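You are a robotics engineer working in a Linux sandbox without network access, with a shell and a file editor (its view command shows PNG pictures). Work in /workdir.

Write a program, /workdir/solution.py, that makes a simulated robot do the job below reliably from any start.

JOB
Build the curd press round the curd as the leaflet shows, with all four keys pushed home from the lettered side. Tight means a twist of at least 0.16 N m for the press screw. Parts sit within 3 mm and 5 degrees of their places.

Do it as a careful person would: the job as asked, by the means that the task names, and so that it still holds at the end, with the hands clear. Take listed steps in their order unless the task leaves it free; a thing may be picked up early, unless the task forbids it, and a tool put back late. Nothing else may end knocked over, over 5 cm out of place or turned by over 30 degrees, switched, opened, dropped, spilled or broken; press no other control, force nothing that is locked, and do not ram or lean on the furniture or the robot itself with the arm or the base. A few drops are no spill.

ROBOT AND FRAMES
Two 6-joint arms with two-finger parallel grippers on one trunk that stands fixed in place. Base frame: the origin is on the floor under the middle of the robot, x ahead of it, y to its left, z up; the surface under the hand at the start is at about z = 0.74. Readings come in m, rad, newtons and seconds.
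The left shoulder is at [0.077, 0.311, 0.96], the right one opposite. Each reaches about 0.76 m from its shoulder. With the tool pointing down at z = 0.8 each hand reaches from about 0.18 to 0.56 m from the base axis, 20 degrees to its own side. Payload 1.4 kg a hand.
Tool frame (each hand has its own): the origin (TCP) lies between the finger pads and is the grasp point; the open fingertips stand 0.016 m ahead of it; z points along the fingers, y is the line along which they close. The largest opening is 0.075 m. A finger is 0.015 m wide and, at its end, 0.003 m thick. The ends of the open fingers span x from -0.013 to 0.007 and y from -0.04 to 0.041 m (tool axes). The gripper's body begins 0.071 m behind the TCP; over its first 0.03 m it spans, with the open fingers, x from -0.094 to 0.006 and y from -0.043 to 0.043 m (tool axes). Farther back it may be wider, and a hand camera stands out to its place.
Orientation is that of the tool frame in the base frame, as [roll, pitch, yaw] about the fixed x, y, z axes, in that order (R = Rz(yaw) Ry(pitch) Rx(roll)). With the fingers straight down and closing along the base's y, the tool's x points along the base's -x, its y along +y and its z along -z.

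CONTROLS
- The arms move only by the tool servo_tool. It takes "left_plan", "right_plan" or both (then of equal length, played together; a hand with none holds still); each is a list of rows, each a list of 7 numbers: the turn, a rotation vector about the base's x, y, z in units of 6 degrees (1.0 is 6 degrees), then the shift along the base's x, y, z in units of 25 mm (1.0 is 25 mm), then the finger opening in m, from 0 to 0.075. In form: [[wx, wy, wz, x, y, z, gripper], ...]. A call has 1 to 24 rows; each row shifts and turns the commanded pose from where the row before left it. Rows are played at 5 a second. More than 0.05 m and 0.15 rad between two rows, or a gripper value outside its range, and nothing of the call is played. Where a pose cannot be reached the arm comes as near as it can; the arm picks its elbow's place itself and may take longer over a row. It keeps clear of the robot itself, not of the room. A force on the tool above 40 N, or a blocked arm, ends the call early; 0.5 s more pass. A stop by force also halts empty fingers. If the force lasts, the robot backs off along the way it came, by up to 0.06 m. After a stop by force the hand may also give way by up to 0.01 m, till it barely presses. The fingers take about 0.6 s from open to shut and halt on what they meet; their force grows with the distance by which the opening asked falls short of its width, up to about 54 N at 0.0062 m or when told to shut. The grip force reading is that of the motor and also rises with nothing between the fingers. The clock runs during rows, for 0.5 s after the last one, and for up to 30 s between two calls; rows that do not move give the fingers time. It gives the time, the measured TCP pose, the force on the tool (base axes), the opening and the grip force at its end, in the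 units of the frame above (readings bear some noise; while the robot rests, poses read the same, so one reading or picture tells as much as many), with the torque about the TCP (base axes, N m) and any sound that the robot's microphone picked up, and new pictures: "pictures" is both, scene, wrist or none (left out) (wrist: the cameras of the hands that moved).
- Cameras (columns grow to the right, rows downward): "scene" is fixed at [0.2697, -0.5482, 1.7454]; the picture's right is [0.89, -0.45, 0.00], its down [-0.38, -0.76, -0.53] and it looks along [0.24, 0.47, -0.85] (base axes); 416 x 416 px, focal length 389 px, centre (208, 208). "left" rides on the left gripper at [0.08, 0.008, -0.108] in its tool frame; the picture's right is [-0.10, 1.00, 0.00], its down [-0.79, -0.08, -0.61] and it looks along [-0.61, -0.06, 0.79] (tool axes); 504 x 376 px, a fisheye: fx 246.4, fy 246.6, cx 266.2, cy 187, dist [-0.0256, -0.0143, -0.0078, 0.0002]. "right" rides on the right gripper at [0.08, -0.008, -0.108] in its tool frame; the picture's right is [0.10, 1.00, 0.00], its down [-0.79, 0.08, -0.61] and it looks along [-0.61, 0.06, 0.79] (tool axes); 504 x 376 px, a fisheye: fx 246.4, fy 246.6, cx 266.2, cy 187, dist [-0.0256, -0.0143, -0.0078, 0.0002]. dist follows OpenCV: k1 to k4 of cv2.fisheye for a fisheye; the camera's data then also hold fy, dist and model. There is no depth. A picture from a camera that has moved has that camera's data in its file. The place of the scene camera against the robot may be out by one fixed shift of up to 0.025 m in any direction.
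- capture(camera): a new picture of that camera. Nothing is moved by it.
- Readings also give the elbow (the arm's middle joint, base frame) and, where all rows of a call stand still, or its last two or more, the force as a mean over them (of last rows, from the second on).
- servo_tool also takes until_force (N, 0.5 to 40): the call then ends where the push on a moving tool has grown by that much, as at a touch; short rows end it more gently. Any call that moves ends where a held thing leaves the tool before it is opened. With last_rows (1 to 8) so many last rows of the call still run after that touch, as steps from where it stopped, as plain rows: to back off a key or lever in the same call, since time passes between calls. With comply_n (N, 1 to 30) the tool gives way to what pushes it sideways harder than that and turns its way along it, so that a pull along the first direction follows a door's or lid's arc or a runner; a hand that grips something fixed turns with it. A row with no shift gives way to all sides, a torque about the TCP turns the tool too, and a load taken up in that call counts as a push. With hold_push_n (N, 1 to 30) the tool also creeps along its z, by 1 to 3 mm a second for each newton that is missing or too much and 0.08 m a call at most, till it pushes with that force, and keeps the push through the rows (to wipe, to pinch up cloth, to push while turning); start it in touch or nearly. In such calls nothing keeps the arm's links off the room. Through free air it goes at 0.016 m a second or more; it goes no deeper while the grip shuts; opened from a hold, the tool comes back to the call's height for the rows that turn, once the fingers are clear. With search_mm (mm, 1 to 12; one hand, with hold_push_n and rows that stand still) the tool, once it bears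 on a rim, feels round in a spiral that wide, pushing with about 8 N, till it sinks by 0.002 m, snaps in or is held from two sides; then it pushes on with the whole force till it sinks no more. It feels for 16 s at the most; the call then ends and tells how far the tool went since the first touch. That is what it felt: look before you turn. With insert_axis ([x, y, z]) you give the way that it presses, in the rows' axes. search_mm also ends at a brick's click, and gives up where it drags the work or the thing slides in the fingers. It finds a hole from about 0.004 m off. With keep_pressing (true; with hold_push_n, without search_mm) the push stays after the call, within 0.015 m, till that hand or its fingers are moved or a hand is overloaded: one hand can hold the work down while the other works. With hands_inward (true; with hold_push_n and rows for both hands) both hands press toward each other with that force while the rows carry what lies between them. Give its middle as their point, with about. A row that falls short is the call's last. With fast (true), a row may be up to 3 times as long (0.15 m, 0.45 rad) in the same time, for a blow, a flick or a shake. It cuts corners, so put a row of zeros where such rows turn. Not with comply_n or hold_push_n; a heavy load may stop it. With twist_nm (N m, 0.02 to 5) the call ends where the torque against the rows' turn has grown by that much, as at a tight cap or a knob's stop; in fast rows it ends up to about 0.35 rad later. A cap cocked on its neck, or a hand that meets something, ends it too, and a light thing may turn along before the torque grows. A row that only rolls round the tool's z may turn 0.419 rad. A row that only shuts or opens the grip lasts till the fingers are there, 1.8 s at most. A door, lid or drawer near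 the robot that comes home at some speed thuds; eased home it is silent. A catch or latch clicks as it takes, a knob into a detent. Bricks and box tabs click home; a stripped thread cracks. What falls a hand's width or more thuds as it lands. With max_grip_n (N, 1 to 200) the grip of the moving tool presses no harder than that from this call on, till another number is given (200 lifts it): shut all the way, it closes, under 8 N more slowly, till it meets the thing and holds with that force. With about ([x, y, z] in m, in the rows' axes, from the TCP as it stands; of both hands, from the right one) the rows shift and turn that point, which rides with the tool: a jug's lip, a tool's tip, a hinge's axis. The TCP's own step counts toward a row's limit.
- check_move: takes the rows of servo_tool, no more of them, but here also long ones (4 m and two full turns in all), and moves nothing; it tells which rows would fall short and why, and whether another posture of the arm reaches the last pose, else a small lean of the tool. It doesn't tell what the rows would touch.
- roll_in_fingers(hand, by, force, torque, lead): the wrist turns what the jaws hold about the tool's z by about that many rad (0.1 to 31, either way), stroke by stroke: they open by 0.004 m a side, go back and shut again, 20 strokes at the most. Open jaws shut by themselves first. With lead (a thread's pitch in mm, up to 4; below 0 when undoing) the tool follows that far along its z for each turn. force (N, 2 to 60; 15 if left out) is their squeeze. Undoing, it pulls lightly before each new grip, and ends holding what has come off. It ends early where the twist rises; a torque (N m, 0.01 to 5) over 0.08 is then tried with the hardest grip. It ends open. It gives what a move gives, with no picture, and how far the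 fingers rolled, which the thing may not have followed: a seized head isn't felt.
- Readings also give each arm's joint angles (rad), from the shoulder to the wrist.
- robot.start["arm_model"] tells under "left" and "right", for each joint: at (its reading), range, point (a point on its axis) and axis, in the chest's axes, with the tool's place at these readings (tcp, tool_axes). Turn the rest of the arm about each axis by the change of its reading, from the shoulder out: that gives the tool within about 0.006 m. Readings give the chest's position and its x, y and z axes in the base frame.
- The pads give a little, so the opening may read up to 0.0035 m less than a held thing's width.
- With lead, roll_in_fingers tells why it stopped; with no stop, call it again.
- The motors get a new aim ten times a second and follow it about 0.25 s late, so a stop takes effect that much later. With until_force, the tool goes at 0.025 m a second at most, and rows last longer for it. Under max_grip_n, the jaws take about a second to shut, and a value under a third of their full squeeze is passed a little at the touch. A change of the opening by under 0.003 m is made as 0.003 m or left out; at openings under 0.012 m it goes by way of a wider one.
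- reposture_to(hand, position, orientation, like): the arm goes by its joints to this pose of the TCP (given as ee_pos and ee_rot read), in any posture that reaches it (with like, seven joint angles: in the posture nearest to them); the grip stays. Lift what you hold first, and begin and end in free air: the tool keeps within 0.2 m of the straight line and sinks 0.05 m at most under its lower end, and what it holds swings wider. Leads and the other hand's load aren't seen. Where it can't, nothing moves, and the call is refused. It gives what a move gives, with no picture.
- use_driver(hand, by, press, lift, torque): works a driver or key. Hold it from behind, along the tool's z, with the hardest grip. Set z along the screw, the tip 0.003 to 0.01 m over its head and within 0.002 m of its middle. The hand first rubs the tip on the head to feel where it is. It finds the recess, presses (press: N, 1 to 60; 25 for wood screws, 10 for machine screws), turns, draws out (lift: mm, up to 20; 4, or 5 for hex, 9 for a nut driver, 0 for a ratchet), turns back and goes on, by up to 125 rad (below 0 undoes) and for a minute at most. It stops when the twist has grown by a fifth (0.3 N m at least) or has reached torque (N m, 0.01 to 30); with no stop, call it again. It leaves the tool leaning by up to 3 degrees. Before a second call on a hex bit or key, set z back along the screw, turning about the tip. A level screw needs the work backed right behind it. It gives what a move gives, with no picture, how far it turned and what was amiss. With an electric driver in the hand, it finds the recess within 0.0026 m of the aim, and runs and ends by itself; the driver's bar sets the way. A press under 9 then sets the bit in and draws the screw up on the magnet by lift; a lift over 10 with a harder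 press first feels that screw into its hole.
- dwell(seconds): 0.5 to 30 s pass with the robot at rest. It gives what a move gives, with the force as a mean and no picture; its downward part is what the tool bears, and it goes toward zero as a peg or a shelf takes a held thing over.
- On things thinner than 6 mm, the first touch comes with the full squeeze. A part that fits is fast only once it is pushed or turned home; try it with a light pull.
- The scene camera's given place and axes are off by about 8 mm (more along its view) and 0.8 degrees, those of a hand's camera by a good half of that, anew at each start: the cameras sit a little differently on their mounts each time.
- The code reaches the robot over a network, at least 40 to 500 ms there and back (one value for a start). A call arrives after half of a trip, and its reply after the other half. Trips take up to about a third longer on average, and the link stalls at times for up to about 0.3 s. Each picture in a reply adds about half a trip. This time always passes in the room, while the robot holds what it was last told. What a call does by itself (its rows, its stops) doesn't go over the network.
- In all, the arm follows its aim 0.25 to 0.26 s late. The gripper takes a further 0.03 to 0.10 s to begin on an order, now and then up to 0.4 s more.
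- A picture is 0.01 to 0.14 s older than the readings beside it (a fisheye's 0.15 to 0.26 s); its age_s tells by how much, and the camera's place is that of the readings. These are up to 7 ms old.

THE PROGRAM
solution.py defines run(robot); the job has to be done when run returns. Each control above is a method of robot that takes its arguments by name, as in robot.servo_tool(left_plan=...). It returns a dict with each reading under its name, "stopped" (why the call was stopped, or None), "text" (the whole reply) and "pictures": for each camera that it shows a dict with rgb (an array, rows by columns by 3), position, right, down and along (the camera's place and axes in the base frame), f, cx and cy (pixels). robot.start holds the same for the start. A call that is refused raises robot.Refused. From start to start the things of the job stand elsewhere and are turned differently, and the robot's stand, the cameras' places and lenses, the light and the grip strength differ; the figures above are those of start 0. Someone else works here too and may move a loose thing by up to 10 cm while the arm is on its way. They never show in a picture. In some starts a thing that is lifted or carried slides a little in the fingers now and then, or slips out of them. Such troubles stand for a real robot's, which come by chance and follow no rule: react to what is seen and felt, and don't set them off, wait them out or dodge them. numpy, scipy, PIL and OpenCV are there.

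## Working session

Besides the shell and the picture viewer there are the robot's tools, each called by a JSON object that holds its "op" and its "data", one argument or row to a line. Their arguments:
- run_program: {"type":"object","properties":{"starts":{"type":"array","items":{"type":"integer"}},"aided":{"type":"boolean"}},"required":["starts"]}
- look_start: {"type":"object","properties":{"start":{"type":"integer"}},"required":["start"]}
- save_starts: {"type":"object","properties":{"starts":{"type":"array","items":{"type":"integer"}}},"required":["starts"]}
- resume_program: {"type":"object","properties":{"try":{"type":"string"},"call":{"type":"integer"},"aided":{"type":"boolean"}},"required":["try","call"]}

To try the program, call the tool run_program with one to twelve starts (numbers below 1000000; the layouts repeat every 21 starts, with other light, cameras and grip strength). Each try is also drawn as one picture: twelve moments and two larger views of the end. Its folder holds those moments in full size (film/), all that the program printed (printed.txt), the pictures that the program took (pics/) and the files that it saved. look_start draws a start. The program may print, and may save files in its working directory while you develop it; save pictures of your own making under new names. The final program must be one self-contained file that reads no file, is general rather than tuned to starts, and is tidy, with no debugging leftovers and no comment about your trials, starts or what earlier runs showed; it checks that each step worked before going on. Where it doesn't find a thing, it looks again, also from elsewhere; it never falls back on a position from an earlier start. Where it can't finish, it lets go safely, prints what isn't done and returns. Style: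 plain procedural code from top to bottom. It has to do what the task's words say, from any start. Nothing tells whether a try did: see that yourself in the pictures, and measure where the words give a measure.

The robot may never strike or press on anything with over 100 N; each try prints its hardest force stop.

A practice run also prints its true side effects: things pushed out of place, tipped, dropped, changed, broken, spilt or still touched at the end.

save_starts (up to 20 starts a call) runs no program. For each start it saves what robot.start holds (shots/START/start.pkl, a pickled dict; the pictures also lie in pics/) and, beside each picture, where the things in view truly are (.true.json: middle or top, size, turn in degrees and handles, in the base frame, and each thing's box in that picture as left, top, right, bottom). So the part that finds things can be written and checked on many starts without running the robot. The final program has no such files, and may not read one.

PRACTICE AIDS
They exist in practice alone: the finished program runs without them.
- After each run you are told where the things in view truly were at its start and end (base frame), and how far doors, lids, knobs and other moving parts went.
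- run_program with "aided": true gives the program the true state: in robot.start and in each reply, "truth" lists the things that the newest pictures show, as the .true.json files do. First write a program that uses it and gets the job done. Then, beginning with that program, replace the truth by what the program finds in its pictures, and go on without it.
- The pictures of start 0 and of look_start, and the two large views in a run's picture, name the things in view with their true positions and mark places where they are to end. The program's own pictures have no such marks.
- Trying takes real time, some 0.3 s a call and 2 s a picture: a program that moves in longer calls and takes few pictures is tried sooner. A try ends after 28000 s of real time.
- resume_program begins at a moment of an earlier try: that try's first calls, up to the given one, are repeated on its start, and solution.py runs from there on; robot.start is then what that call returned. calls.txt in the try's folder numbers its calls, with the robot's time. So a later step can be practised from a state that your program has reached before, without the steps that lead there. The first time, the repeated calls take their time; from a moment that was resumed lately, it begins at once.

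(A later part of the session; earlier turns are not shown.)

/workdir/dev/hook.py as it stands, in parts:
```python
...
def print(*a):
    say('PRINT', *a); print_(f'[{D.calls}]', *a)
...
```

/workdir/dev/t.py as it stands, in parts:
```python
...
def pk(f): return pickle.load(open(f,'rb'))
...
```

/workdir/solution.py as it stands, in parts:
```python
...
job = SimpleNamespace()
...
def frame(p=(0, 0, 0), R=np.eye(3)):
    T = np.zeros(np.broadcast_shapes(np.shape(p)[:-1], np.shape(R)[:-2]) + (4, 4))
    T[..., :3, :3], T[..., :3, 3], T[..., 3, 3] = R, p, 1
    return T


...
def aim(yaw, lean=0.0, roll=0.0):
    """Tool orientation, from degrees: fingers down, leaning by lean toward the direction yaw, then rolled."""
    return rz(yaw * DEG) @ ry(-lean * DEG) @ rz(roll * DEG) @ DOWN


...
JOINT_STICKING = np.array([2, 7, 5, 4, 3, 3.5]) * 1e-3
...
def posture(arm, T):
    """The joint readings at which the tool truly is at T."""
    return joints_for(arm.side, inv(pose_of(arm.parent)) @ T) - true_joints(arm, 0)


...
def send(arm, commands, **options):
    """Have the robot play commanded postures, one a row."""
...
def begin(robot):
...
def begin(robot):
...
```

{"op": "run_program", "data": {
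  "starts": [0,1,2,4]
}}

```text
start 0: the program ran to its end; ended at 439 s after 231 calls; force stops 0; side effects: cp drain is still touched; picture: runs/010_start0/film.png
truly, at the start (base frame, m): press base middle [0.459, -0.004, 0.762], turned -20.0 degrees; drain plate middle [0.423, 0.424, 0.755], turned -87.0 degrees; curd block middle [0.325, 0.465, 0.77], turned 42.0 degrees; grooved board middle [0.546, 0.411, 0.787], turned -87.0 degrees; end board middle [0.554, 0.256, 0.781], turned -87.0 degrees; press upright middle [0.484, -0.261, 0.763], turned 99.0 degrees; grooved board middle [0.491, 0.408, 0.787], turned -87.0 degrees; end board middle [0.5, 0.253, 0.781], turned -87.0 degrees; press upright middle [0.433, -0.254, 0.763], turned 99.0 degrees; long key middle [0.368, -0.167, 0.758], turned -97.0 degrees; long key middle [0.362, -0.217, 0.758], turned -97.0 degrees; short key middle [0.333, -0.263, 0.758], turned -97.0 degrees; short key middle [0.327, -0.313, 0.758], turned -97.0 degrees; press follower middle [0.406, 0.301, 0.765], turned -87.0 degrees; thrust pad middle [0.352, 0.25, 0.759], turned -32.0 degrees; press beam middle [0.552, -0.352, 0.761], turned 68.0 degrees
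truly, at the end (base frame, m): press base middle [0.423, -0.002, 0.762], turned -16.0 degrees; drain plate middle [0.308, 0.447, 0.988], turned -162.0 degrees; curd block middle [0.325, 0.465, 0.77], turned 42.0 degrees; grooved board middle [0.546, 0.411, 0.787], turned -87.0 degrees; end board middle [0.554, 0.256, 0.781], turned -87.0 degrees; press upright middle [0.484, -0.261, 0.763], turned 99.0 degrees; grooved board middle [0.491, 0.408, 0.787], turned -87.0 degrees; end board middle [0.5, 0.253, 0.781], turned -87.0 degrees; press upright middle [0.433, -0.254, 0.763], turned 99.0 degrees; long key middle [0.368, -0.167, 0.758], turned -97.0 degrees; long key middle [0.362, -0.217, 0.758], turned -97.0 degrees; short key middle [0.333, -0.263, 0.758], turned -97.0 degrees; short key middle [0.327, -0.313, 0.758], turned -97.0 degrees; press follower middle [0.406, 0.301, 0.765], turned -87.0 degrees; thrust pad middle [0.352, 0.25, 0.759], turned -32.0 degrees; press beam middle [0.552, -0.352, 0.761], turned 68.0 degrees
[64] Trying again: the plate did not go home
[77] Trying again: the plate did not go home
[96] Trying again: the plate did not go home
[115] Trying again: the plate did not go home
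[134] Trying again: the plate did not go home
[153] Trying again: the plate did not go home
[172] Trying again: the plate did not go home
[191] Trying again: the plate did not go home
[210] Trying again: the plate did not go home
[229] Trying again: the plate did not go home
[229] The press is not finished: the plate could not be put in its place
ba37 calls 231 t 439 real 1653

start 1: the program ran to its end; ended at 482 s after 225 calls; force stops 0; side effects: none; picture: runs/010_start1/film.png
truly, at the start (base frame, m): press base middle [0.503, 0.082, 0.762], turned 44.0 degrees; drain plate middle [0.468, 0.47, 0.755], turned -90.0 degrees; curd block middle [0.345, 0.388, 0.77], turned 3.0 degrees; grooved board middle [0.59, 0.45, 0.787], turned -90.0 degrees; end board middle [0.59, 0.295, 0.781], turned -90.0 degrees; press upright middle [0.531, -0.231, 0.763], turned 89.0 degrees; grooved board middle [0.535, 0.45, 0.787], turned -90.0 degrees; end board middle [0.535, 0.295, 0.781], turned -90.0 degrees; press upright middle [0.48, -0.22, 0.763], turned 89.0 degrees; long key middle [0.425, -0.126, 0.758], turned -103.0 degrees; long key middle [0.414, -0.175, 0.758], turned -103.0 degrees; short key middle [0.38, -0.219, 0.758], turned -103.0 degrees; short key middle [0.369, -0.267, 0.758], turned -103.0 degrees; press follower middle [0.423, 0.271, 0.765], turned 3.0 degrees; thrust pad middle [0.642, 0.296, 0.749], turned 61.0 degrees; press beam middle [0.579, -0.279, 0.761], turned -103.0 degrees
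truly, at the end (base frame, m): press base middle [0.419, 0.002, 0.762], turned -15.0 degrees; drain plate middle [0.42, 0.001, 0.787], turned 165.0 degrees; curd block middle [0.415, -0.002, 0.813], turned -16.0 degrees; grooved board middle [0.59, 0.45, 0.787], turned -90.0 degrees; end board middle [0.59, 0.295, 0.781], turned -90.0 degrees; press upright middle [0.531, -0.231, 0.763], turned 89.0 degrees; grooved board middle [0.535, 0.45, 0.787], turned -90.0 degrees; end board middle [0.535, 0.295, 0.781], turned -90.0 degrees; press upright middle [0.48, -0.22, 0.763], turned 89.0 degrees; long key middle [0.425, -0.126, 0.758], turned -103.0 degrees; long key middle [0.414, -0.175, 0.758], turned -103.0 degrees; short key middle [0.38, -0.219, 0.758], turned -103.0 degrees; short key middle [0.369, -0.267, 0.758], turned -103.0 degrees; press follower middle [0.423, 0.271, 0.765], turned 3.0 degrees; thrust pad middle [0.642, 0.296, 0.749], turned 61.0 degrees; press beam middle [0.579, -0.279, 0.761], turned -103.0 degrees
[57] Trying again: the plate did not go home
[70] Trying again: the plate did not go home
[101] Trying again: the fingers missed the curd
[112] Trying again: the fingers missed the curd
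[145] Trying again: the curd has not stayed in its place
[153] Trying again: the fingers missed the curd
[166] Trying again: the curd is nowhere to be seen
[175] Trying again: the curd is not where it was
[187] Trying again: the curd is nowhere to be seen
[199] Trying again: the curd is nowhere to be seen
[211] Trying again: the curd is nowhere to be seen
[223] Trying again: the curd is nowhere to be seen
[223] The press is not finished: the curd could not be put in its place
ba35 pl95 calls 225 t 482 real 1445

start 2: the program ran to its end; ended at 426 s after 217 calls; force stops 0; side effects: none; picture: runs/010_start2/film.png
truly, at the start (base frame, m): press base middle [0.47, -0.054, 0.762], turned 27.0 degrees; drain plate middle [0.49, 0.343, 0.755], turned -95.0 degrees; curd block middle [0.366, 0.372, 0.77], turned 23.0 degrees; grooved board middle [0.61, 0.312, 0.787], turned -95.0 degrees; end board middle [0.596, 0.157, 0.781], turned -95.0 degrees; press upright middle [0.556, -0.371, 0.763], turned 98.0 degrees; grooved board middle [0.555, 0.317, 0.787], turned -95.0 degrees; end board middle [0.541, 0.162, 0.781], turned -95.0 degrees; press upright middle [0.504, -0.363, 0.763], turned 98.0 degrees; long key middle [0.443, -0.273, 0.758], turned -99.0 degrees; long key middle [0.435, -0.323, 0.758], turned -99.0 degrees; short key middle [0.404, -0.368, 0.758], turned -99.0 degrees; short key middle [0.396, -0.418, 0.758], turned -99.0 degrees; press follower middle [0.4, 0.127, 0.765], turned -25.0 degrees; thrust pad middle [0.634, 0.106, 0.749], turned 20.0 degrees; press beam middle [0.606, -0.416, 0.761], turned -99.0 degrees
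truly, at the end (base frame, m): press base middle [0.413, -0.021, 0.762], turned -16.0 degrees; drain plate middle [0.413, -0.02, 0.787], turned 164.0 degrees; curd block middle [0.41, -0.022, 0.813], turned -15.0 degrees; grooved board middle [0.61, 0.312, 0.787], turned -95.0 degrees; end board middle [0.596, 0.157, 0.781], turned -95.0 degrees; press upright middle [0.556, -0.371, 0.763], turned 98.0 degrees; grooved board middle [0.555, 0.317, 0.787], turned -95.0 degrees; end board middle [0.541, 0.162, 0.781], turned -95.0 degrees; press upright middle [0.504, -0.363, 0.763], turned 98.0 degrees; long key middle [0.443, -0.273, 0.758], turned -99.0 degrees; long key middle [0.435, -0.323, 0.758], turned -99.0 degrees; short key middle [0.404, -0.368, 0.758], turned -99.0 degrees; short key middle [0.396, -0.418, 0.758], turned -99.0 degrees; press follower middle [0.4, 0.127, 0.765], turned -25.0 degrees; thrust pad middle [0.634, 0.106, 0.749], turned 20.0 degrees; press beam middle [0.606, -0.416, 0.761], turned -99.0 degrees
[17] Trying again: the base lies otherwise than was thought
[20] Trying again: the base is not where it was
[87] Trying again: the fingers missed the curd
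[99] Trying again: the fingers missed the curd
[111] Trying again: the fingers missed the curd
[123] Trying again: the fingers missed the curd
[153] Trying again: the curd did not go home
[169] Trying again: the curd has not stayed in its place
[179] Trying again: the fingers missed the curd
[191] Trying again: the curd is nowhere to be seen
[203] Trying again: the curd is nowhere to be seen
[215] Trying again: the curd is nowhere to be seen
[215] The press is not finished: the curd could not be put in its place
ba55 pl52 calls 217 t 426 real 1291

start 4: the program ran to its end; ended at 365 s after 210 calls; force stops 0; side effects: cp drain is still touched; picture: runs/010_start4/film.png
truly, at the start (base frame, m): press base middle [0.512, -0.022, 0.762], turned -85.0 degrees; drain plate middle [0.469, 0.373, 0.755], turned 4.0 degrees; curd block middle [0.361, 0.361, 0.77], turned -95.0 degrees; grooved board middle [0.61, 0.352, 0.787], turned -89.0 degrees; end board middle [0.613, 0.197, 0.781], turned -89.0 degrees; press upright middle [0.546, -0.303, 0.763], turned 96.0 degrees; grooved board middle [0.555, 0.351, 0.787], turned -89.0 degrees; end board middle [0.558, 0.196, 0.781], turned -89.0 degrees; press upright middle [0.494, -0.301, 0.763], turned 96.0 degrees; long key middle [0.422, -0.219, 0.758], turned -92.0 degrees; long key middle [0.42, -0.269, 0.758], turned -92.0 degrees; short key middle [0.395, -0.318, 0.758], turned -92.0 degrees; short key middle [0.393, -0.368, 0.758], turned -92.0 degrees; press follower middle [0.492, 0.213, 0.765], turned -66.0 degrees; thrust pad middle [0.398, 0.168, 0.759], turned -49.0 degrees; press beam middle [0.601, -0.342, 0.761], turned -92.0 degrees
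truly, at the end (base frame, m): press base middle [0.414, 0.003, 0.762], turned -15.0 degrees; drain plate middle [0.288, 0.451, 0.99], turned 20.0 degrees; curd block middle [0.361, 0.361, 0.77], turned -95.0 degrees; grooved board middle [0.61, 0.352, 0.787], turned -89.0 degrees; end board middle [0.613, 0.197, 0.781], turned -89.0 degrees; press upright middle [0.546, -0.303, 0.763], turned 96.0 degrees; grooved board middle [0.555, 0.351, 0.787], turned -89.0 degrees; end board middle [0.558, 0.196, 0.781], turned -89.0 degrees; press upright middle [0.494, -0.301, 0.763], turned 96.0 degrees; long key middle [0.422, -0.219, 0.758], turned -92.0 degrees; long key middle [0.42, -0.269, 0.758], turned -92.0 degrees; short key middle [0.395, -0.318, 0.758], turned -92.0 degrees; short key middle [0.393, -0.368, 0.758], turned -92.0 degrees; press follower middle [0.492, 0.213, 0.765], turned -66.0 degrees; thrust pad middle [0.398, 0.168, 0.759], turned -49.0 degrees; press beam middle [0.601, -0.342, 0.761], turned -92.0 degrees
[64] Trying again: the plate did not go home
[83] Trying again: the plate did not go home
[102] Trying again: the plate did not go home
[121] Trying again: the plate did not go home
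[137] Trying again: the plate did not go home
[150] Trying again: the plate did not go home
[163] Trying again: the plate did not go home
[176] Trying again: the plate did not go home
[189] Trying again: the plate did not go home
[208] Trying again: the plate did not go home
[208] The press is not finished: the plate could not be put in its place
ba34 calls 210 t 364 real 1337
```

```bash
cd /workdir; head -125 runs/010_start0/log.txt | cut -c1-190; head -12 runs/010_start0/calls.txt
```

```text
   1    2.3 move l at [359. 330. 990.] len 167 err [-0.7  0.1  0.1] sag [ 1. -0.  0. -3.  1. -2.] w 75.1
   3    5.6 move r at [ 359. -331.  992.] len 198 err [-1.  -1.1  2.1] sag [ 3. 12. -5.  2. -3. -1.] w 75.1
   5    9.0 move l at [ 421.  149. 1001.] len 190 err [ 0.9 -0.9  1. ] sag [-2. -3.  7. -4. -7. -9.] w 75.1
   7   11.7 move r at [ 482. -349.  978.] len 123 err [ 1.5  1.4 -2.3] sag [-0. -4. 10. -7. -1. -2.] w 75.1
   9   14.9 move l at [477. 349. 977.] len 210 err [-3.2 -0.9 -3. ] sag [-1.  2. -9. -2.  3.  1.] w 75.1
  11   18.2 move r at [ 420. -151.  999.] len 210 err [-0.1 -1.1 -1.3] sag [ 3.  2. -4.  4.  1. -0.] w 75.1
  12   18.2 find base True 0.72 [453.   0. 765.]
  12   18.2 find left tray True 0.55 [424. 344. 745.]
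  12   18.2 find curd True 0.58 [309. 470. 767.]
  12   18.2 find plate True 0.65 [405. 428. 756.]
  12   18.2 find follower True 0.48 [393. 304. 766.]
  12   18.2 find pad True 0.65 [339. 252. 760.]
  12   18.2 find right tray True 0.63 [ 426. -286.  745.]
  12   18.2 find beam True 0.8 [ 552. -345.  760.]
  12   18.2 find screw True 0.69 [ 424. -412.  758.]
  13   48.2 move r at [ 494. -112.  818.] len 199 err [-0.8  0.9 -0.4] sag [ 0.  2. -2. -1.  0.  2.] w 75.1
  14   48.2 look r base 0.85/1714/2 d0.8,0.2
  14   48.2 LETTERED yaw -19
  14   48.2 ===== 1 base
  14   48.2 CHECKPOINT install
  14   48.2 plan base left -0.01 direct pt [ 0.  0. -4.] lean 12 skew 0 seat [420.   0. 785.]
  15   54.3 move r at [ 291. -449.  999.] len 435 err [ 1.1  0.6 -0.9] sag [-1.  3. -7.  6.  4. -2.] w 75.1
  16   57.8 move l at [446.   2. 839.] len 372 err [ 4.3 -2.4  3.5] sag [ 2.  1.  7. -1.  6. -1.] w 69.0
  17   57.8 look l base 0.81/1555/1 d0.1,0.2
  18   60.5 move l at [445.   4. 807.] len 29 err [-1.7  2.  -1.7] sag [  1.   6. -10.   7.   2.   2.] w 69.0
  19   60.5 look l base 0.77/1718/2 d0.4,0.1
  20   63.4 move l at [451.   1. 791.] len 17 err [ 0.8 -0.4  0.5] sag [ 2.  1.  2. -1.  1. -1.] w 69.0
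  21   65.2 fingers l 0.0 -> 60.2 F 54.7 moved [0.5 1.4 0.3]
  22   67.0 move l at [450.   3. 805.] len 25 err [ -1.5   1.4 -12.1] sag [  1. -19. -10.  17.  -1.  -1.] w 60.2
  23   67.0 look l base 0.79/1641/0 d0.3,0.2
  23   67.0    in hand [-0.  -0.   6.7] [ 0.1 -0.4  0.1]
  23   67.0 plan base left -0.01 direct pt [ 0.62  0.02 -3.27] lean 10 skew 0 seat [420.   0. 785.]
  23   67.0 CHECKPOINT put
  24   70.1 move r at [ 291. -450. 1001.] len 3 err [ 0.7 -0.4  0.9] sag [-1.  8. -8. 11.  5. -2.] w 75.1
  25   71.8 move r at [ 289. -450.  999.] len 1 err [-1.2 -0.1 -0.7] sag [-1.  1. -4.  3. -1. -2.] w 75.1
  26   73.7 move l at [418.  -1. 814.] len 32 err [-1.  -1.7  2. ] sag [ -2. -15.  -8.  14.   1.  -4.] w 60.2
  27   73.7 look l base 0.79/1641/0 d0.0,0.1
  27   73.7    in hand [-0.1 -0.   6.7] [ 0.1 -0.3  0.1]
  28   76.4 move l at [420.  -1. 803.] len 13 err [ 1.2 -1.2  2.6] sag [ -1. -13.  -0.   9.   6.   0.] w 60.2
  29   78.5 bear 1 foot [ 1.2 -1.5 11.6] rot [-0.4 -0.  -0.2] -> foot [-5.4  3.1 -1. ] rot [ 0.6  1.1 -0.1] F [ 0.  0. -0.] read [ 8.1 -4.4 -2. ]
  30   80.4 bear 1 foot [-5.4  3.1 -1. ] rot [ 0.6  1.1 -0.1] -> foot [-4.7  4.1 -1.6] rot [ 0.5  1.1 -0. ] F [ 0.  0. -1.] read [ 2.9 -2.7  0.6]
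  31   82.0 bear 1 foot [-4.7  4.1 -1.6] rot [ 0.5  1.1 -0. ] -> foot [-4.8  4.3 -1.1] rot [0.5 1.2 0.1] F [0. 0. 0.] read [-1.3  1.4 -3.7]
  31   82.0 fits True foot [-4.8  4.3 -1.1] rot [0.5 1.2 0.1]
  32   83.4 fingers l 71.2 -> 71.1 F 0.0 moved [ 0.7 -0.5  7. ]
  33   85.6 move l at [408.   7. 845.] len 45 err [0.6 1.5 3.7] sag [ 3. -2. -5.  7.  5. -2.] w 71.1
  34   85.6 look l base 0.83/1592/10 d1.5,0.6
  34   85.6 fits True foot [-4.4  2.7 -0.2] rot [ 0.2  0.2 -0.1]
  34   85.6 ===== 2 plate
  34   85.6 CHECKPOINT install
  34   85.6 plan plate left -0.22 direct pt [0. 0. 9.] lean 1 skew 0 seat [415.79   2.56 781.76]
  35   89.0 move r at [ 290. -450. 1000.] len 1 err [-0.1  0.4 -0.5] sag [-1. -2. -3.  0.  0. -4.] w 75.1
  36   93.7 move l at [405. 429. 816.] len 423 err [0.2 0.2 1.6] sag [  0.  -7.  11. -12.  -0.   5.] w 66.0
  37   93.7 look l plate 0.76/704/9 d2.4,0.3
  38   96.5 move l at [403. 427. 786.] len 27 err [-2.1 -2.2 -1.4] sag [-4. -1. -6. -0. -4.  1.] w 66.0
  39   96.5 look l plate 0.70/887/4 d1.2,0.2
  40   99.5 move l at [407. 432. 771.] len 17 err [2.2 2.8 1.3] sag [ 0. -3.  5. -4. -4. -0.] w 66.0
  41  101.1 move l at [405. 428. 770.] len 4 err [ 0.2 -0.8  0.8] sag [ 0.  2. -0.  1.  1.  7.] w 66.0
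  42  102.9 fingers l 0.0 -> 56.4 F 53.8 moved [-0.  -0.6 -0.1]
  43  104.8 move l at [406. 427. 794.] len 25 err [ 0.6 -0.7 -0.8] sag [-2.  2. -4.  8.  1.  5.] w 56.4
  44  104.8 look l plate 0.72/868/1 d0.7,0.8
  44  104.8    in hand [-1.2  0.2 19.1] [-0.6 -0.4 -0.3]
  44  104.8 plan plate left -0.07 direct pt [-1.12 -0.05  9.14] lean 1 skew 0 seat [415.75   2.49 781.73]
  44  104.8 CHECKPOINT put
  46  114.1 move l at [417.   2. 822.] len 426 err [ 1.3 -0.2  1. ] sag [ 4.  1.  3. -1.  2.  1.] w 56.4
  47  118.0 move r at [ 376. -126.  836.] len 373 err [-0.3 -0.   1.2] sag [ -3.   7. -11.   7.  -2.  -7.] w 75.1
  48  118.0 look l base 0.88/1176/3 d0.7,0.2 | plate 0.62/874/1 d0.2,0.2
  48  118.0    in hand [-1.2  0.1 19. ] [-0.7 -0.6 -0.3]
  49  118.0 look r base 0.81/1016/6 d0.8,0.4 | plate 0.69/388/3 d0.6,0.2
  50  122.5 move l at [413.   2. 807.] len 16 err [-3. -0. -3.] sag [ -1.   3. -13.   8.  -2.  -4.] w 56.4
  51  122.5 look l base 0.88/1085/1 d0.2,0.0 | plate 0.63/879/3 d0.4,0.3
  51  122.5    in hand [-1.   0.1 18.7] [-0.8 -0.4 -0.4]
  52  122.5 look r base 0.82/920/2 d0.2,0.1 | plate 0.65/390/1 d0.2,0.1
  53  126.5 move l at [419.   1. 811.] len 4 err [ 2.6 -1.6  1.9] sag [-1.  4. -7. 12. -1. -0.] w 56.4
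  54  126.5 look l base! 0.88/1293/45 d0.0,0.0 | plate 0.66/881/10 d0.4,0.6
  54  126.5    in hand [-0.7  0.2 18.3] [-0.7  0.2 -0.3]
  55  126.5 look r base 0.82/1001/1 d0.1,0.0 | plate 0.68/409/22 d1.1,0.4
  56  130.4 move l at [415.   3. 809.] len 3 err [-1.   0.5 -0.3] sag [-1.  2. -5.  6. -0.  2.] w 56.4
  57  130.4 look l base 0.86/1186/23 d1.6,0.2 | plate 0.65/876/2 d0.1,0.3
  57  130.4    in hand [-0.9  0.2 18.6] [-0.7 -0.4 -0.3]
  58  130.4 look r base 0.81/978/2 d0.3,0.1 | plate 0.68/395/1 d0.2,0.2
  59  137.9 bear 5 foot [ 0.3 -1.1  9.1] rot [ 0.  -2.9 -0.3] -> foot [-2.8  1.6  2.2] rot [ 0.4  0.3 -0. ] F [-0.  0. -2.] read [0.  0.6 1.2]
  60  139.9 bear 1 foot [-2.8  1.6  2.2] rot [ 0.4  0.3 -0. ] -> foot [-0.1 -1.   3.3] rot [-0.1 -0.1  0.1] F [-0.  0. -0.] read [-1.9  2.  -1. ]
  61  141.6 bear 1 foot [-0.1 -1.   3.3] rot [-0.1 -0.1  0.1] -> foot [-2.7  0.8  2.3] rot [0.3 0.4 0.3] F [0. 0. 0.] read [-3.3  3.5 -0.4]
  62  141.6 look l base 0.87/1082/2 d0.7,0.1 | plate 0.66/766/1 d0.3,0.1
  62  141.6    in hand [-1.1  0.1 18.9] [-0.7 -0.6 -0.2]
  63  141.6 look r base 0.83/899/4 d0.6,0.0 | plate 0.65/346/7 d0.8,0.4
  63  141.6 fits False foot [-2.4  0.4  3. ] rot [0.6 0.4 0.3]
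  64  145.5 move l at [417.   2. 814.] len 9 err [ 1.3 -0.5  1.7] sag [-1. -2. 10. -2. -3.  3.] w 56.4
  64  145.5 PRINT Trying again: the plate did not go home
  64  145.5 plan plate left -0.11 direct pt [-0.95 -0.03  8.5 ] lean 1 skew 0 seat [416.11   2.42 781.79]
  64  145.5 CHECKPOINT put
  65  147.4 move l at [413.   4. 817.] len 6 err [-3.5  1.2 -3.6] sag [-1. -7.  2. -5.  3. -1.] w 56.4
  66  149.9 move r at [ 418. -132.  828.] len 42 err [ 1.5 -0.1 -2. ] sag [ 0. -5. -1.  5.  3. -3.] w 75.1
  67  149.9 look l base 0.88/1160/9 d1.6,0.2 | plate 0.66/876/1 d0.1,0.2
  67  149.9    in hand [-1.   0.1 18.6] [-1.  -0.3 -0.2]
  68  149.9 look r base 0.80/1139/3 d0.7,0.1 | plate 0.69/322/4 d0.5,0.2
  69  153.9 move l at [418.   2. 809.] len 8 err [ 1.1 -0.  -0.2] sag [ -1. -11.  10.  -8.   0.  -1.] w 56.4
  70  153.9 look l base 0.87/1168/0 d0.1,0.0 | plate 0.65/875/0 d0.1,0.1
  70  153.9    in hand [-1.   0.1 18.6] [-0.9 -0.3 -0.2]
  71  153.9 look r base 0.79/1205/1 d0.3,0.1 | plate 0.67/323/1 d0.2,0.1
  72  161.4 bear 5 foot [2.9 0.4 9.1] rot [ 0.1 -2.9  0.1] -> foot [0.8 2.8 2.1] rot [ 0.7 -0.6 -0. ] F [-0.  0. -2.] read [-3.1  2.1  0.3]
  73  163.4 bear 1 foot [0.8 2.8 2.1] rot [ 0.7 -0.6 -0. ] -> foot [ 0.4 -0.1  3.2] rot [-0.  -0.3 -0.1] F [-0.  0. -0.] read [-6.7  4.8 -0.6]
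  74  165.1 bear 1 foot [ 0.4 -0.1  3.2] rot [-0.  -0.3 -0.1] -> foot [1.1 0.6 3.3] rot [-0.2 -0.7 -0.1] F [0. 0. 0.] read [ 2.4 -1.9 -0.8]
  75  165.1 look l base 0.89/1131/8 d1.4,0.2 | plate 0.67/768/0 d0.0,0.6
  75  165.1    in hand [-0.8  0.2 18.5] [-0.9  0.2 -0.3]
  76  165.1 look r base 0.81/1149/3 d0.4,0.1 | plate 0.56/325/2 d0.3,0.1
  76  165.1 fits False foot [ 0.4 -0.6  2.8] rot [-0.1 -0.1 -0.3]
  77  169.1 move l at [418.   1. 815.] len 9 err [ 1.9 -1.4  2.2] sag [-0. -6. 10. -2. -1. -5.] w 56.4
  77  169.1 PRINT Trying again: the plate did not go home
  77  169.1 plan plate left -0.06 direct pt [-0.89 -0.01  8.69] lean 1 skew 0 seat [416.31   2.56 781.83]
  77  169.1 CHECKPOINT put
  78  171.0 move l at [415.   3. 819.] len 6 err [-1.8  0.5 -1.8] sag [-2. -6.  3. -0.  1. -2.] w 56.4
  79  173.0 move r at [ 419. -132.  833.] len 4 err [0.4 0.7 1.6] sag [-2. -4.  5. -2.  0. -3.] w 75.1
  80  173.0 look l base 0.89/1220/5 d1.1,0.2 | plate 0.67/876/0 d0.1,0.1
  80  173.0    in hand [-0.9  0.1 18.7] [-1.   0.3 -0.2]
  81  173.0 look r base 0.80/1129/2 d0.2,0.0 | plate 0.71/315/4 d0.5,0.1
  82  177.0 move l at [416.   4. 808.] len 10 err [-0.3  1.2 -1.5] sag [-0. -5. -5.  5.  1.  1.] w 56.4
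  83  177.0 look l base 0.86/1183/1 d0.3,0.0 | plate 0.65/877/0 d0.0,0.1
  83  177.0    in hand [-0.8  0.1 18.6] [-0.9  0.3 -0.2]
  84  177.0 look r base 0.80/1181/2 d0.2,0.0 | plate 0.65/314/1 d0.1,0.1
  85  181.3 move l at [417.   2. 812.] len 2 err [ 0.3 -0.3  2.7] sag [-0. -3.  1. -3.  0. -1.] w 56.4
  86  181.3 look l base 0.88/1259/3 d0.4,0.0 | plate 0.67/876/0 d0.1,0.1
  86  181.3    in hand [-0.8  0.1 18.6] [-0.9  0.3 -0.2]
  87  181.3 look r base 0.81/1182/1 d0.1,0.0 | plate 0.67/320/1 d0.2,0.1
  88  185.4 move l at [416.   3. 809.] len 2 err [-0.9  0.7 -1. ] sag [-0.  1. -9.  3.  0.  1.] w 56.4
1 2.3 s servo_tool
2 2.7 s capture
3 5.6 s servo_tool
4 6.0 s capture
5 9.0 s servo_tool
6 9.4 s capture
7 11.7 s servo_tool
8 12.0 s capture
9 14.9 s servo_tool
10 15.3 s capture
11 18.2 s servo_tool
12 18.5 s capture
```

```bash
cd /workdir; cat > dev/exp3.py <<'E'

import pickle
def run(robot):
    begin(robot);arm=job.arms[0];out=[]
    rng=np.random.default_rng(1)
    def go(cmds,tag):
        c0=arm.command;send(arm,list(cmds));out.append((tag,c0,np.array(cmds),arm.q.copy()))
    home=posture(arm,frame([.42,.02,.86],aim(-15,5)))
    go(np.linspace(arm.command,home,20)[1:],'long')
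    for k in range(70):
        tgt=home+rng.normal(size=6)*[.008,.012,.012,.012,.012,.012]*(3 if k%5==0 else 1)
        n=[1,3,6][k%3]
        go(list(np.linspace(arm.command,tgt,n+1)[1:])+[tgt],f'n{n}')
        if k%7==0: go([tgt]*8,'still')
    for k in range(24):
        tgt=home+rng.normal(size=6)*[.008,.012,.012,.012,.012,.012]*2
        d=JOINT_STICKING
        go(list(np.linspace(arm.command,tgt,4)[1:])+[tgt+d*a for a in ((1.5,-1.2,.9,-.6,.3,0) if k%2 else (1.5,1.5,-1.1,-1.1,.7,.7,-.35,-.35,0))]+[tgt],f'dither{k%2}')
    for s in (1,-1,1):
        for k in range(9): go([arm.command+s*.002],'creep')
    pickle.dump(out,open('moves.pkl','wb'))
E
cat src/*.py dev/exp3.py > solution.py
```

```text
(no output)
```

{"op": "run_program", "data": {
  "starts": [0,4]
}}

```text
start 0: the program ran to its end; ended at 256 s after 132 calls; force stops 0; side effects: none; picture: runs/011_start0/film.png
truly, at the start (base frame, m): press base middle [0.459, -0.004, 0.762], turned -20.0 degrees; drain plate middle [0.423, 0.424, 0.755], turned -87.0 degrees; curd block middle [0.325, 0.465, 0.77], turned 42.0 degrees; grooved board middle [0.546, 0.411, 0.787], turned -87.0 degrees; end board middle [0.554, 0.256, 0.781], turned -87.0 degrees; press upright middle [0.484, -0.261, 0.763], turned 99.0 degrees; grooved board middle [0.491, 0.408, 0.787], turned -87.0 degrees; end board middle [0.5, 0.253, 0.781], turned -87.0 degrees; press upright middle [0.433, -0.254, 0.763], turned 99.0 degrees; long key middle [0.368, -0.167, 0.758], turned -97.0 degrees; long key middle [0.362, -0.217, 0.758], turned -97.0 degrees; short key middle [0.333, -0.263, 0.758], turned -97.0 degrees; short key middle [0.327, -0.313, 0.758], turned -97.0 degrees; press follower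 middle [0.406, 0.301, 0.765], turned -87.0 degrees; thrust pad middle [0.352, 0.25, 0.759], turned -32.0 degrees; press beam middle [0.552, -0.352, 0.761], turned 68.0 degrees
truly, at the end (base frame, m): press base middle [0.459, -0.004, 0.762], turned -20.0 degrees; drain plate middle [0.423, 0.424, 0.755], turned -87.0 degrees; curd block middle [0.325, 0.465, 0.77], turned 42.0 degrees; grooved board middle [0.546, 0.411, 0.787], turned -87.0 degrees; end board middle [0.554, 0.256, 0.781], turned -87.0 degrees; press upright middle [0.484, -0.261, 0.763], turned 99.0 degrees; grooved board middle [0.491, 0.408, 0.787], turned -87.0 degrees; end board middle [0.5, 0.253, 0.781], turned -87.0 degrees; press upright middle [0.433, -0.254, 0.763], turned 99.0 degrees; long key middle [0.368, -0.167, 0.758], turned -97.0 degrees; long key middle [0.362, -0.217, 0.758], turned -97.0 degrees; short key middle [0.333, -0.263, 0.758], turned -97.0 degrees; short key middle [0.327, -0.313, 0.758], turned -97.0 degrees; press follower middle [0.406, 0.301, 0.765], turned -87.0 degrees; thrust pad middle [0.352, 0.25, 0.759], turned -32.0 degrees; press beam middle [0.552, -0.352, 0.761], turned 68.0 degrees

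start 4: the program ran to its end; ended at 234 s after 132 calls; force stops 0; side effects: none; picture: runs/011_start4/film.png
truly, at the start (base frame, m): press base middle [0.512, -0.022, 0.762], turned -85.0 degrees; drain plate middle [0.469, 0.373, 0.755], turned 4.0 degrees; curd block middle [0.361, 0.361, 0.77], turned -95.0 degrees; grooved board middle [0.61, 0.352, 0.787], turned -89.0 degrees; end board middle [0.613, 0.197, 0.781], turned -89.0 degrees; press upright middle [0.546, -0.303, 0.763], turned 96.0 degrees; grooved board middle [0.555, 0.351, 0.787], turned -89.0 degrees; end board middle [0.558, 0.196, 0.781], turned -89.0 degrees; press upright middle [0.494, -0.301, 0.763], turned 96.0 degrees; long key middle [0.422, -0.219, 0.758], turned -92.0 degrees; long key middle [0.42, -0.269, 0.758], turned -92.0 degrees; short key middle [0.395, -0.318, 0.758], turned -92.0 degrees; short key middle [0.393, -0.368, 0.758], turned -92.0 degrees; press follower middle [0.492, 0.213, 0.765], turned -66.0 degrees; thrust pad middle [0.398, 0.168, 0.759], turned -49.0 degrees; press beam middle [0.601, -0.342, 0.761], turned -92.0 degrees
truly, at the end (base frame, m): press base middle [0.512, -0.022, 0.762], turned -85.0 degrees; drain plate middle [0.469, 0.373, 0.755], turned 4.0 degrees; curd block middle [0.361, 0.361, 0.77], turned -95.0 degrees; grooved board middle [0.61, 0.352, 0.787], turned -89.0 degrees; end board middle [0.613, 0.197, 0.781], turned -89.0 degrees; press upright middle [0.546, -0.303, 0.763], turned 96.0 degrees; grooved board middle [0.555, 0.351, 0.787], turned -89.0 degrees; end board middle [0.558, 0.196, 0.781], turned -89.0 degrees; press upright middle [0.494, -0.301, 0.763], turned 96.0 degrees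; long key middle [0.422, -0.219, 0.758], turned -92.0 degrees; long key middle [0.42, -0.269, 0.758], turned -92.0 degrees; short key middle [0.395, -0.318, 0.758], turned -92.0 degrees; short key middle [0.393, -0.368, 0.758], turned -92.0 degrees; press follower middle [0.492, 0.213, 0.765], turned -66.0 degrees; thrust pad middle [0.398, 0.168, 0.759], turned -49.0 degrees; press beam middle [0.601, -0.342, 0.761], turned -92.0 degrees
```

```bash
cd /workdir; cat > dev/x6.py <<'E'
exec(open('/workdir/dev/t.py').read())
im=np.full((2*330,6*330,3),255,np.uint8)
for r,s in enumerate((0,4)):
    M=pk(f'runs/011_start{s}/moves.pkl')
    for j in range(6):
        cx,cy=j*330+165,r*330+165
        cv2.line(im,(cx-160,cy),(cx+160,cy),(180,180,180));cv2.line(im,(cx,cy-160),(cx,cy+160),(180,180,180))
        for v in (-10,-5,5,10): cv2.line(im,(cx-160,cy+v*10),(cx+160,cy+v*10),(230,230,230))
        for (tag,c0,C,q),prev in zip(M[1:],M):
            x=(C[-1][j]-prev[3][j])*1e3;y=(C[-1][j]-q[j])*1e3
            col={'n1':(255,0,0),'n3':(0,160,0),'n6':(0,0,255),'still':(0,0,0),'dither0':(255,0,255),'dither1':(255,160,0),'creep':(0,200,200)}[tag]
            cv2.circle(im,(int(cx+np.clip(x*3.5,-160,160)),int(cy-y*10)),3,col,-1)
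    for tag in ('dither0','dither1'):
        e=np.array([(C[-1]-q)*1e3 for t,_,C,q in M if t==tag]);print(s,tag,e.mean(0).round(1),e.std(0).round(1))
    print('still',np.array([(q-p[3])*1e3 for (t,_,C,q),p in zip(M[1:],M) if t=='still']).std(0))
    if s==0:
        for t,_,C,q in M[-27:]: print(((C[-1]-q)*1e3).round(1),((q-M[-28][3])*1e3).round(1))
Image.fromarray(im).save('tmp/a.png')
E
python3 dev/x6.py
```

```text
0 dither0 [-1.3  3.8 -8.7  2.1 -1.9  0.2] [1.1 2.1 6.2 3.7 1.4 1.5]
0 dither1 [-0.8  1.8 -6.2  0.1 -2.2 -0.2] [1.5 2.  5.1 3.4 1.6 1.5]
still [0.207 0.922 1.642 1.559 0.462 0.686]
[  6.    3.1 -11.    3.9   2.3   3.2] [-2.9  0.6  6.9 -0.6 -1.7  1.3]
[ 3.4  5.1 -9.9  6.3  3.3  3.5] [ 1.7  0.5  7.9 -1.  -0.7  2.9]
[ 0.7  4.7  0.9 -0.5 -0.4  2.7] [ 6.4  2.9 -0.9  7.8  5.   5.7]
[ 1.8  4.1 -2.6  0.4  3.3  3.6] [7.3 5.5 4.5 8.8 3.4 6.8]
[ 1.3  2.6  4.5 -6.6  0.7  4.9] [ 9.8  9.  -0.6 17.9  7.9  7.5]
[  2.8   4.6 -10.3   2.3   2.6   6.2] [10.3  9.  16.2 11.   8.1  8.2]
[-0.7  3.2 -2.4 -2.1  0.7  5.6] [15.8 12.4 10.4 17.4 11.9 10.8]
[ -0.2   7.7 -18.   10.    3.7   5.1] [17.3  9.9 28.   7.3 10.9 13.4]
[ -1.2   8.2 -13.1   7.9   2.4   4.9] [20.3 11.5 25.1 11.4 14.2 15.5]
[ -0.8   8.5 -12.7   9.6   2.2   2.5] [17.9  9.1 22.7  7.7 12.4 15.9]
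[-1.   2.3  8.7 -4.6  1.5  0.5] [16.1 13.3 -0.7 19.8 11.2 16. ]
[-4.2  2.8  2.2 -5.2 -4.6 -0.8] [17.3 10.8  3.8 18.4 15.2 15.3]
[-7.2  0.6 -4.1 -1.  -2.9 -1.8] [18.3 11.   8.1 12.3 11.5 14.2]
[-4.8  1.5 -2.4  1.3 -5.2 -3.1] [13.9  8.2  4.4  8.  11.8 13.6]
[-3.6  0.4 -3.8 -0.6 -3.4 -1.8] [10.7  7.2  3.8  7.9  8.  10.2]
[-4.7 -1.6  5.1 -9.  -5.  -2.8] [ 9.8  7.2 -7.1 14.3  7.7  9.3]
[-4.9 -1.5 -5.9  0.3 -4.5 -3.9] [8.  5.1 1.9 3.  5.1 8.3]
[-5.8 -2.4  2.6 -5.5 -6.4 -4.5] [ 6.8  4.1 -8.6  6.8  5.   6.9]
[-5.8  2.  -6.9  3.2 -4.7 -4.6] [8.9 1.6 2.9 0.1 5.3 9.1]
[-3.9  3.  -9.4 -0.9 -4.3 -4. ] [ 9.   2.7  7.4  6.2  6.9 10.5]
[ -0.9   2.4 -11.1   1.5  -0.8  -1.1] [ 8.   5.2 11.1  5.8  5.5  9.6]
[ -2.6   3.  -11.2   3.1  -0.4   1.1] [11.7  6.6 13.2  6.1  7.   9.4]
[ -2.6   7.1 -17.1   7.7   1.8   3. ] [13.7  4.6 21.1  3.6  6.8  9.5]
[ -0.1   8.4 -15.   10.1   0.7   5.4] [13.2  5.2 20.9  3.2  9.9  9. ]
[ -0.3   9.4 -13.6   6.5  -1.    3. ] [15.4  6.2 21.6  8.8 13.6 13.4]
[  0.6  11.8 -20.3  13.6   1.3   3.9] [16.5  5.8 30.3  3.7 13.3 14.6]
[-0.1  9.5 -9.5  3.1  0.2  5. ] [19.2 10.1 21.5 16.2 16.5 15.5]
4 dither0 [-0.8  0.2 -1.2 -1.6 -1.9  0.3] [1.3 2.4 4.9 3.1 2.1 1.4]
4 dither1 [-0.1 -1.  -1.1 -2.3 -2.1  0.5] [1.2 2.6 5.8 4.2 2.2 1.6]
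still [1.18  1.083 1.853 1.786 1.199 1.129]
```

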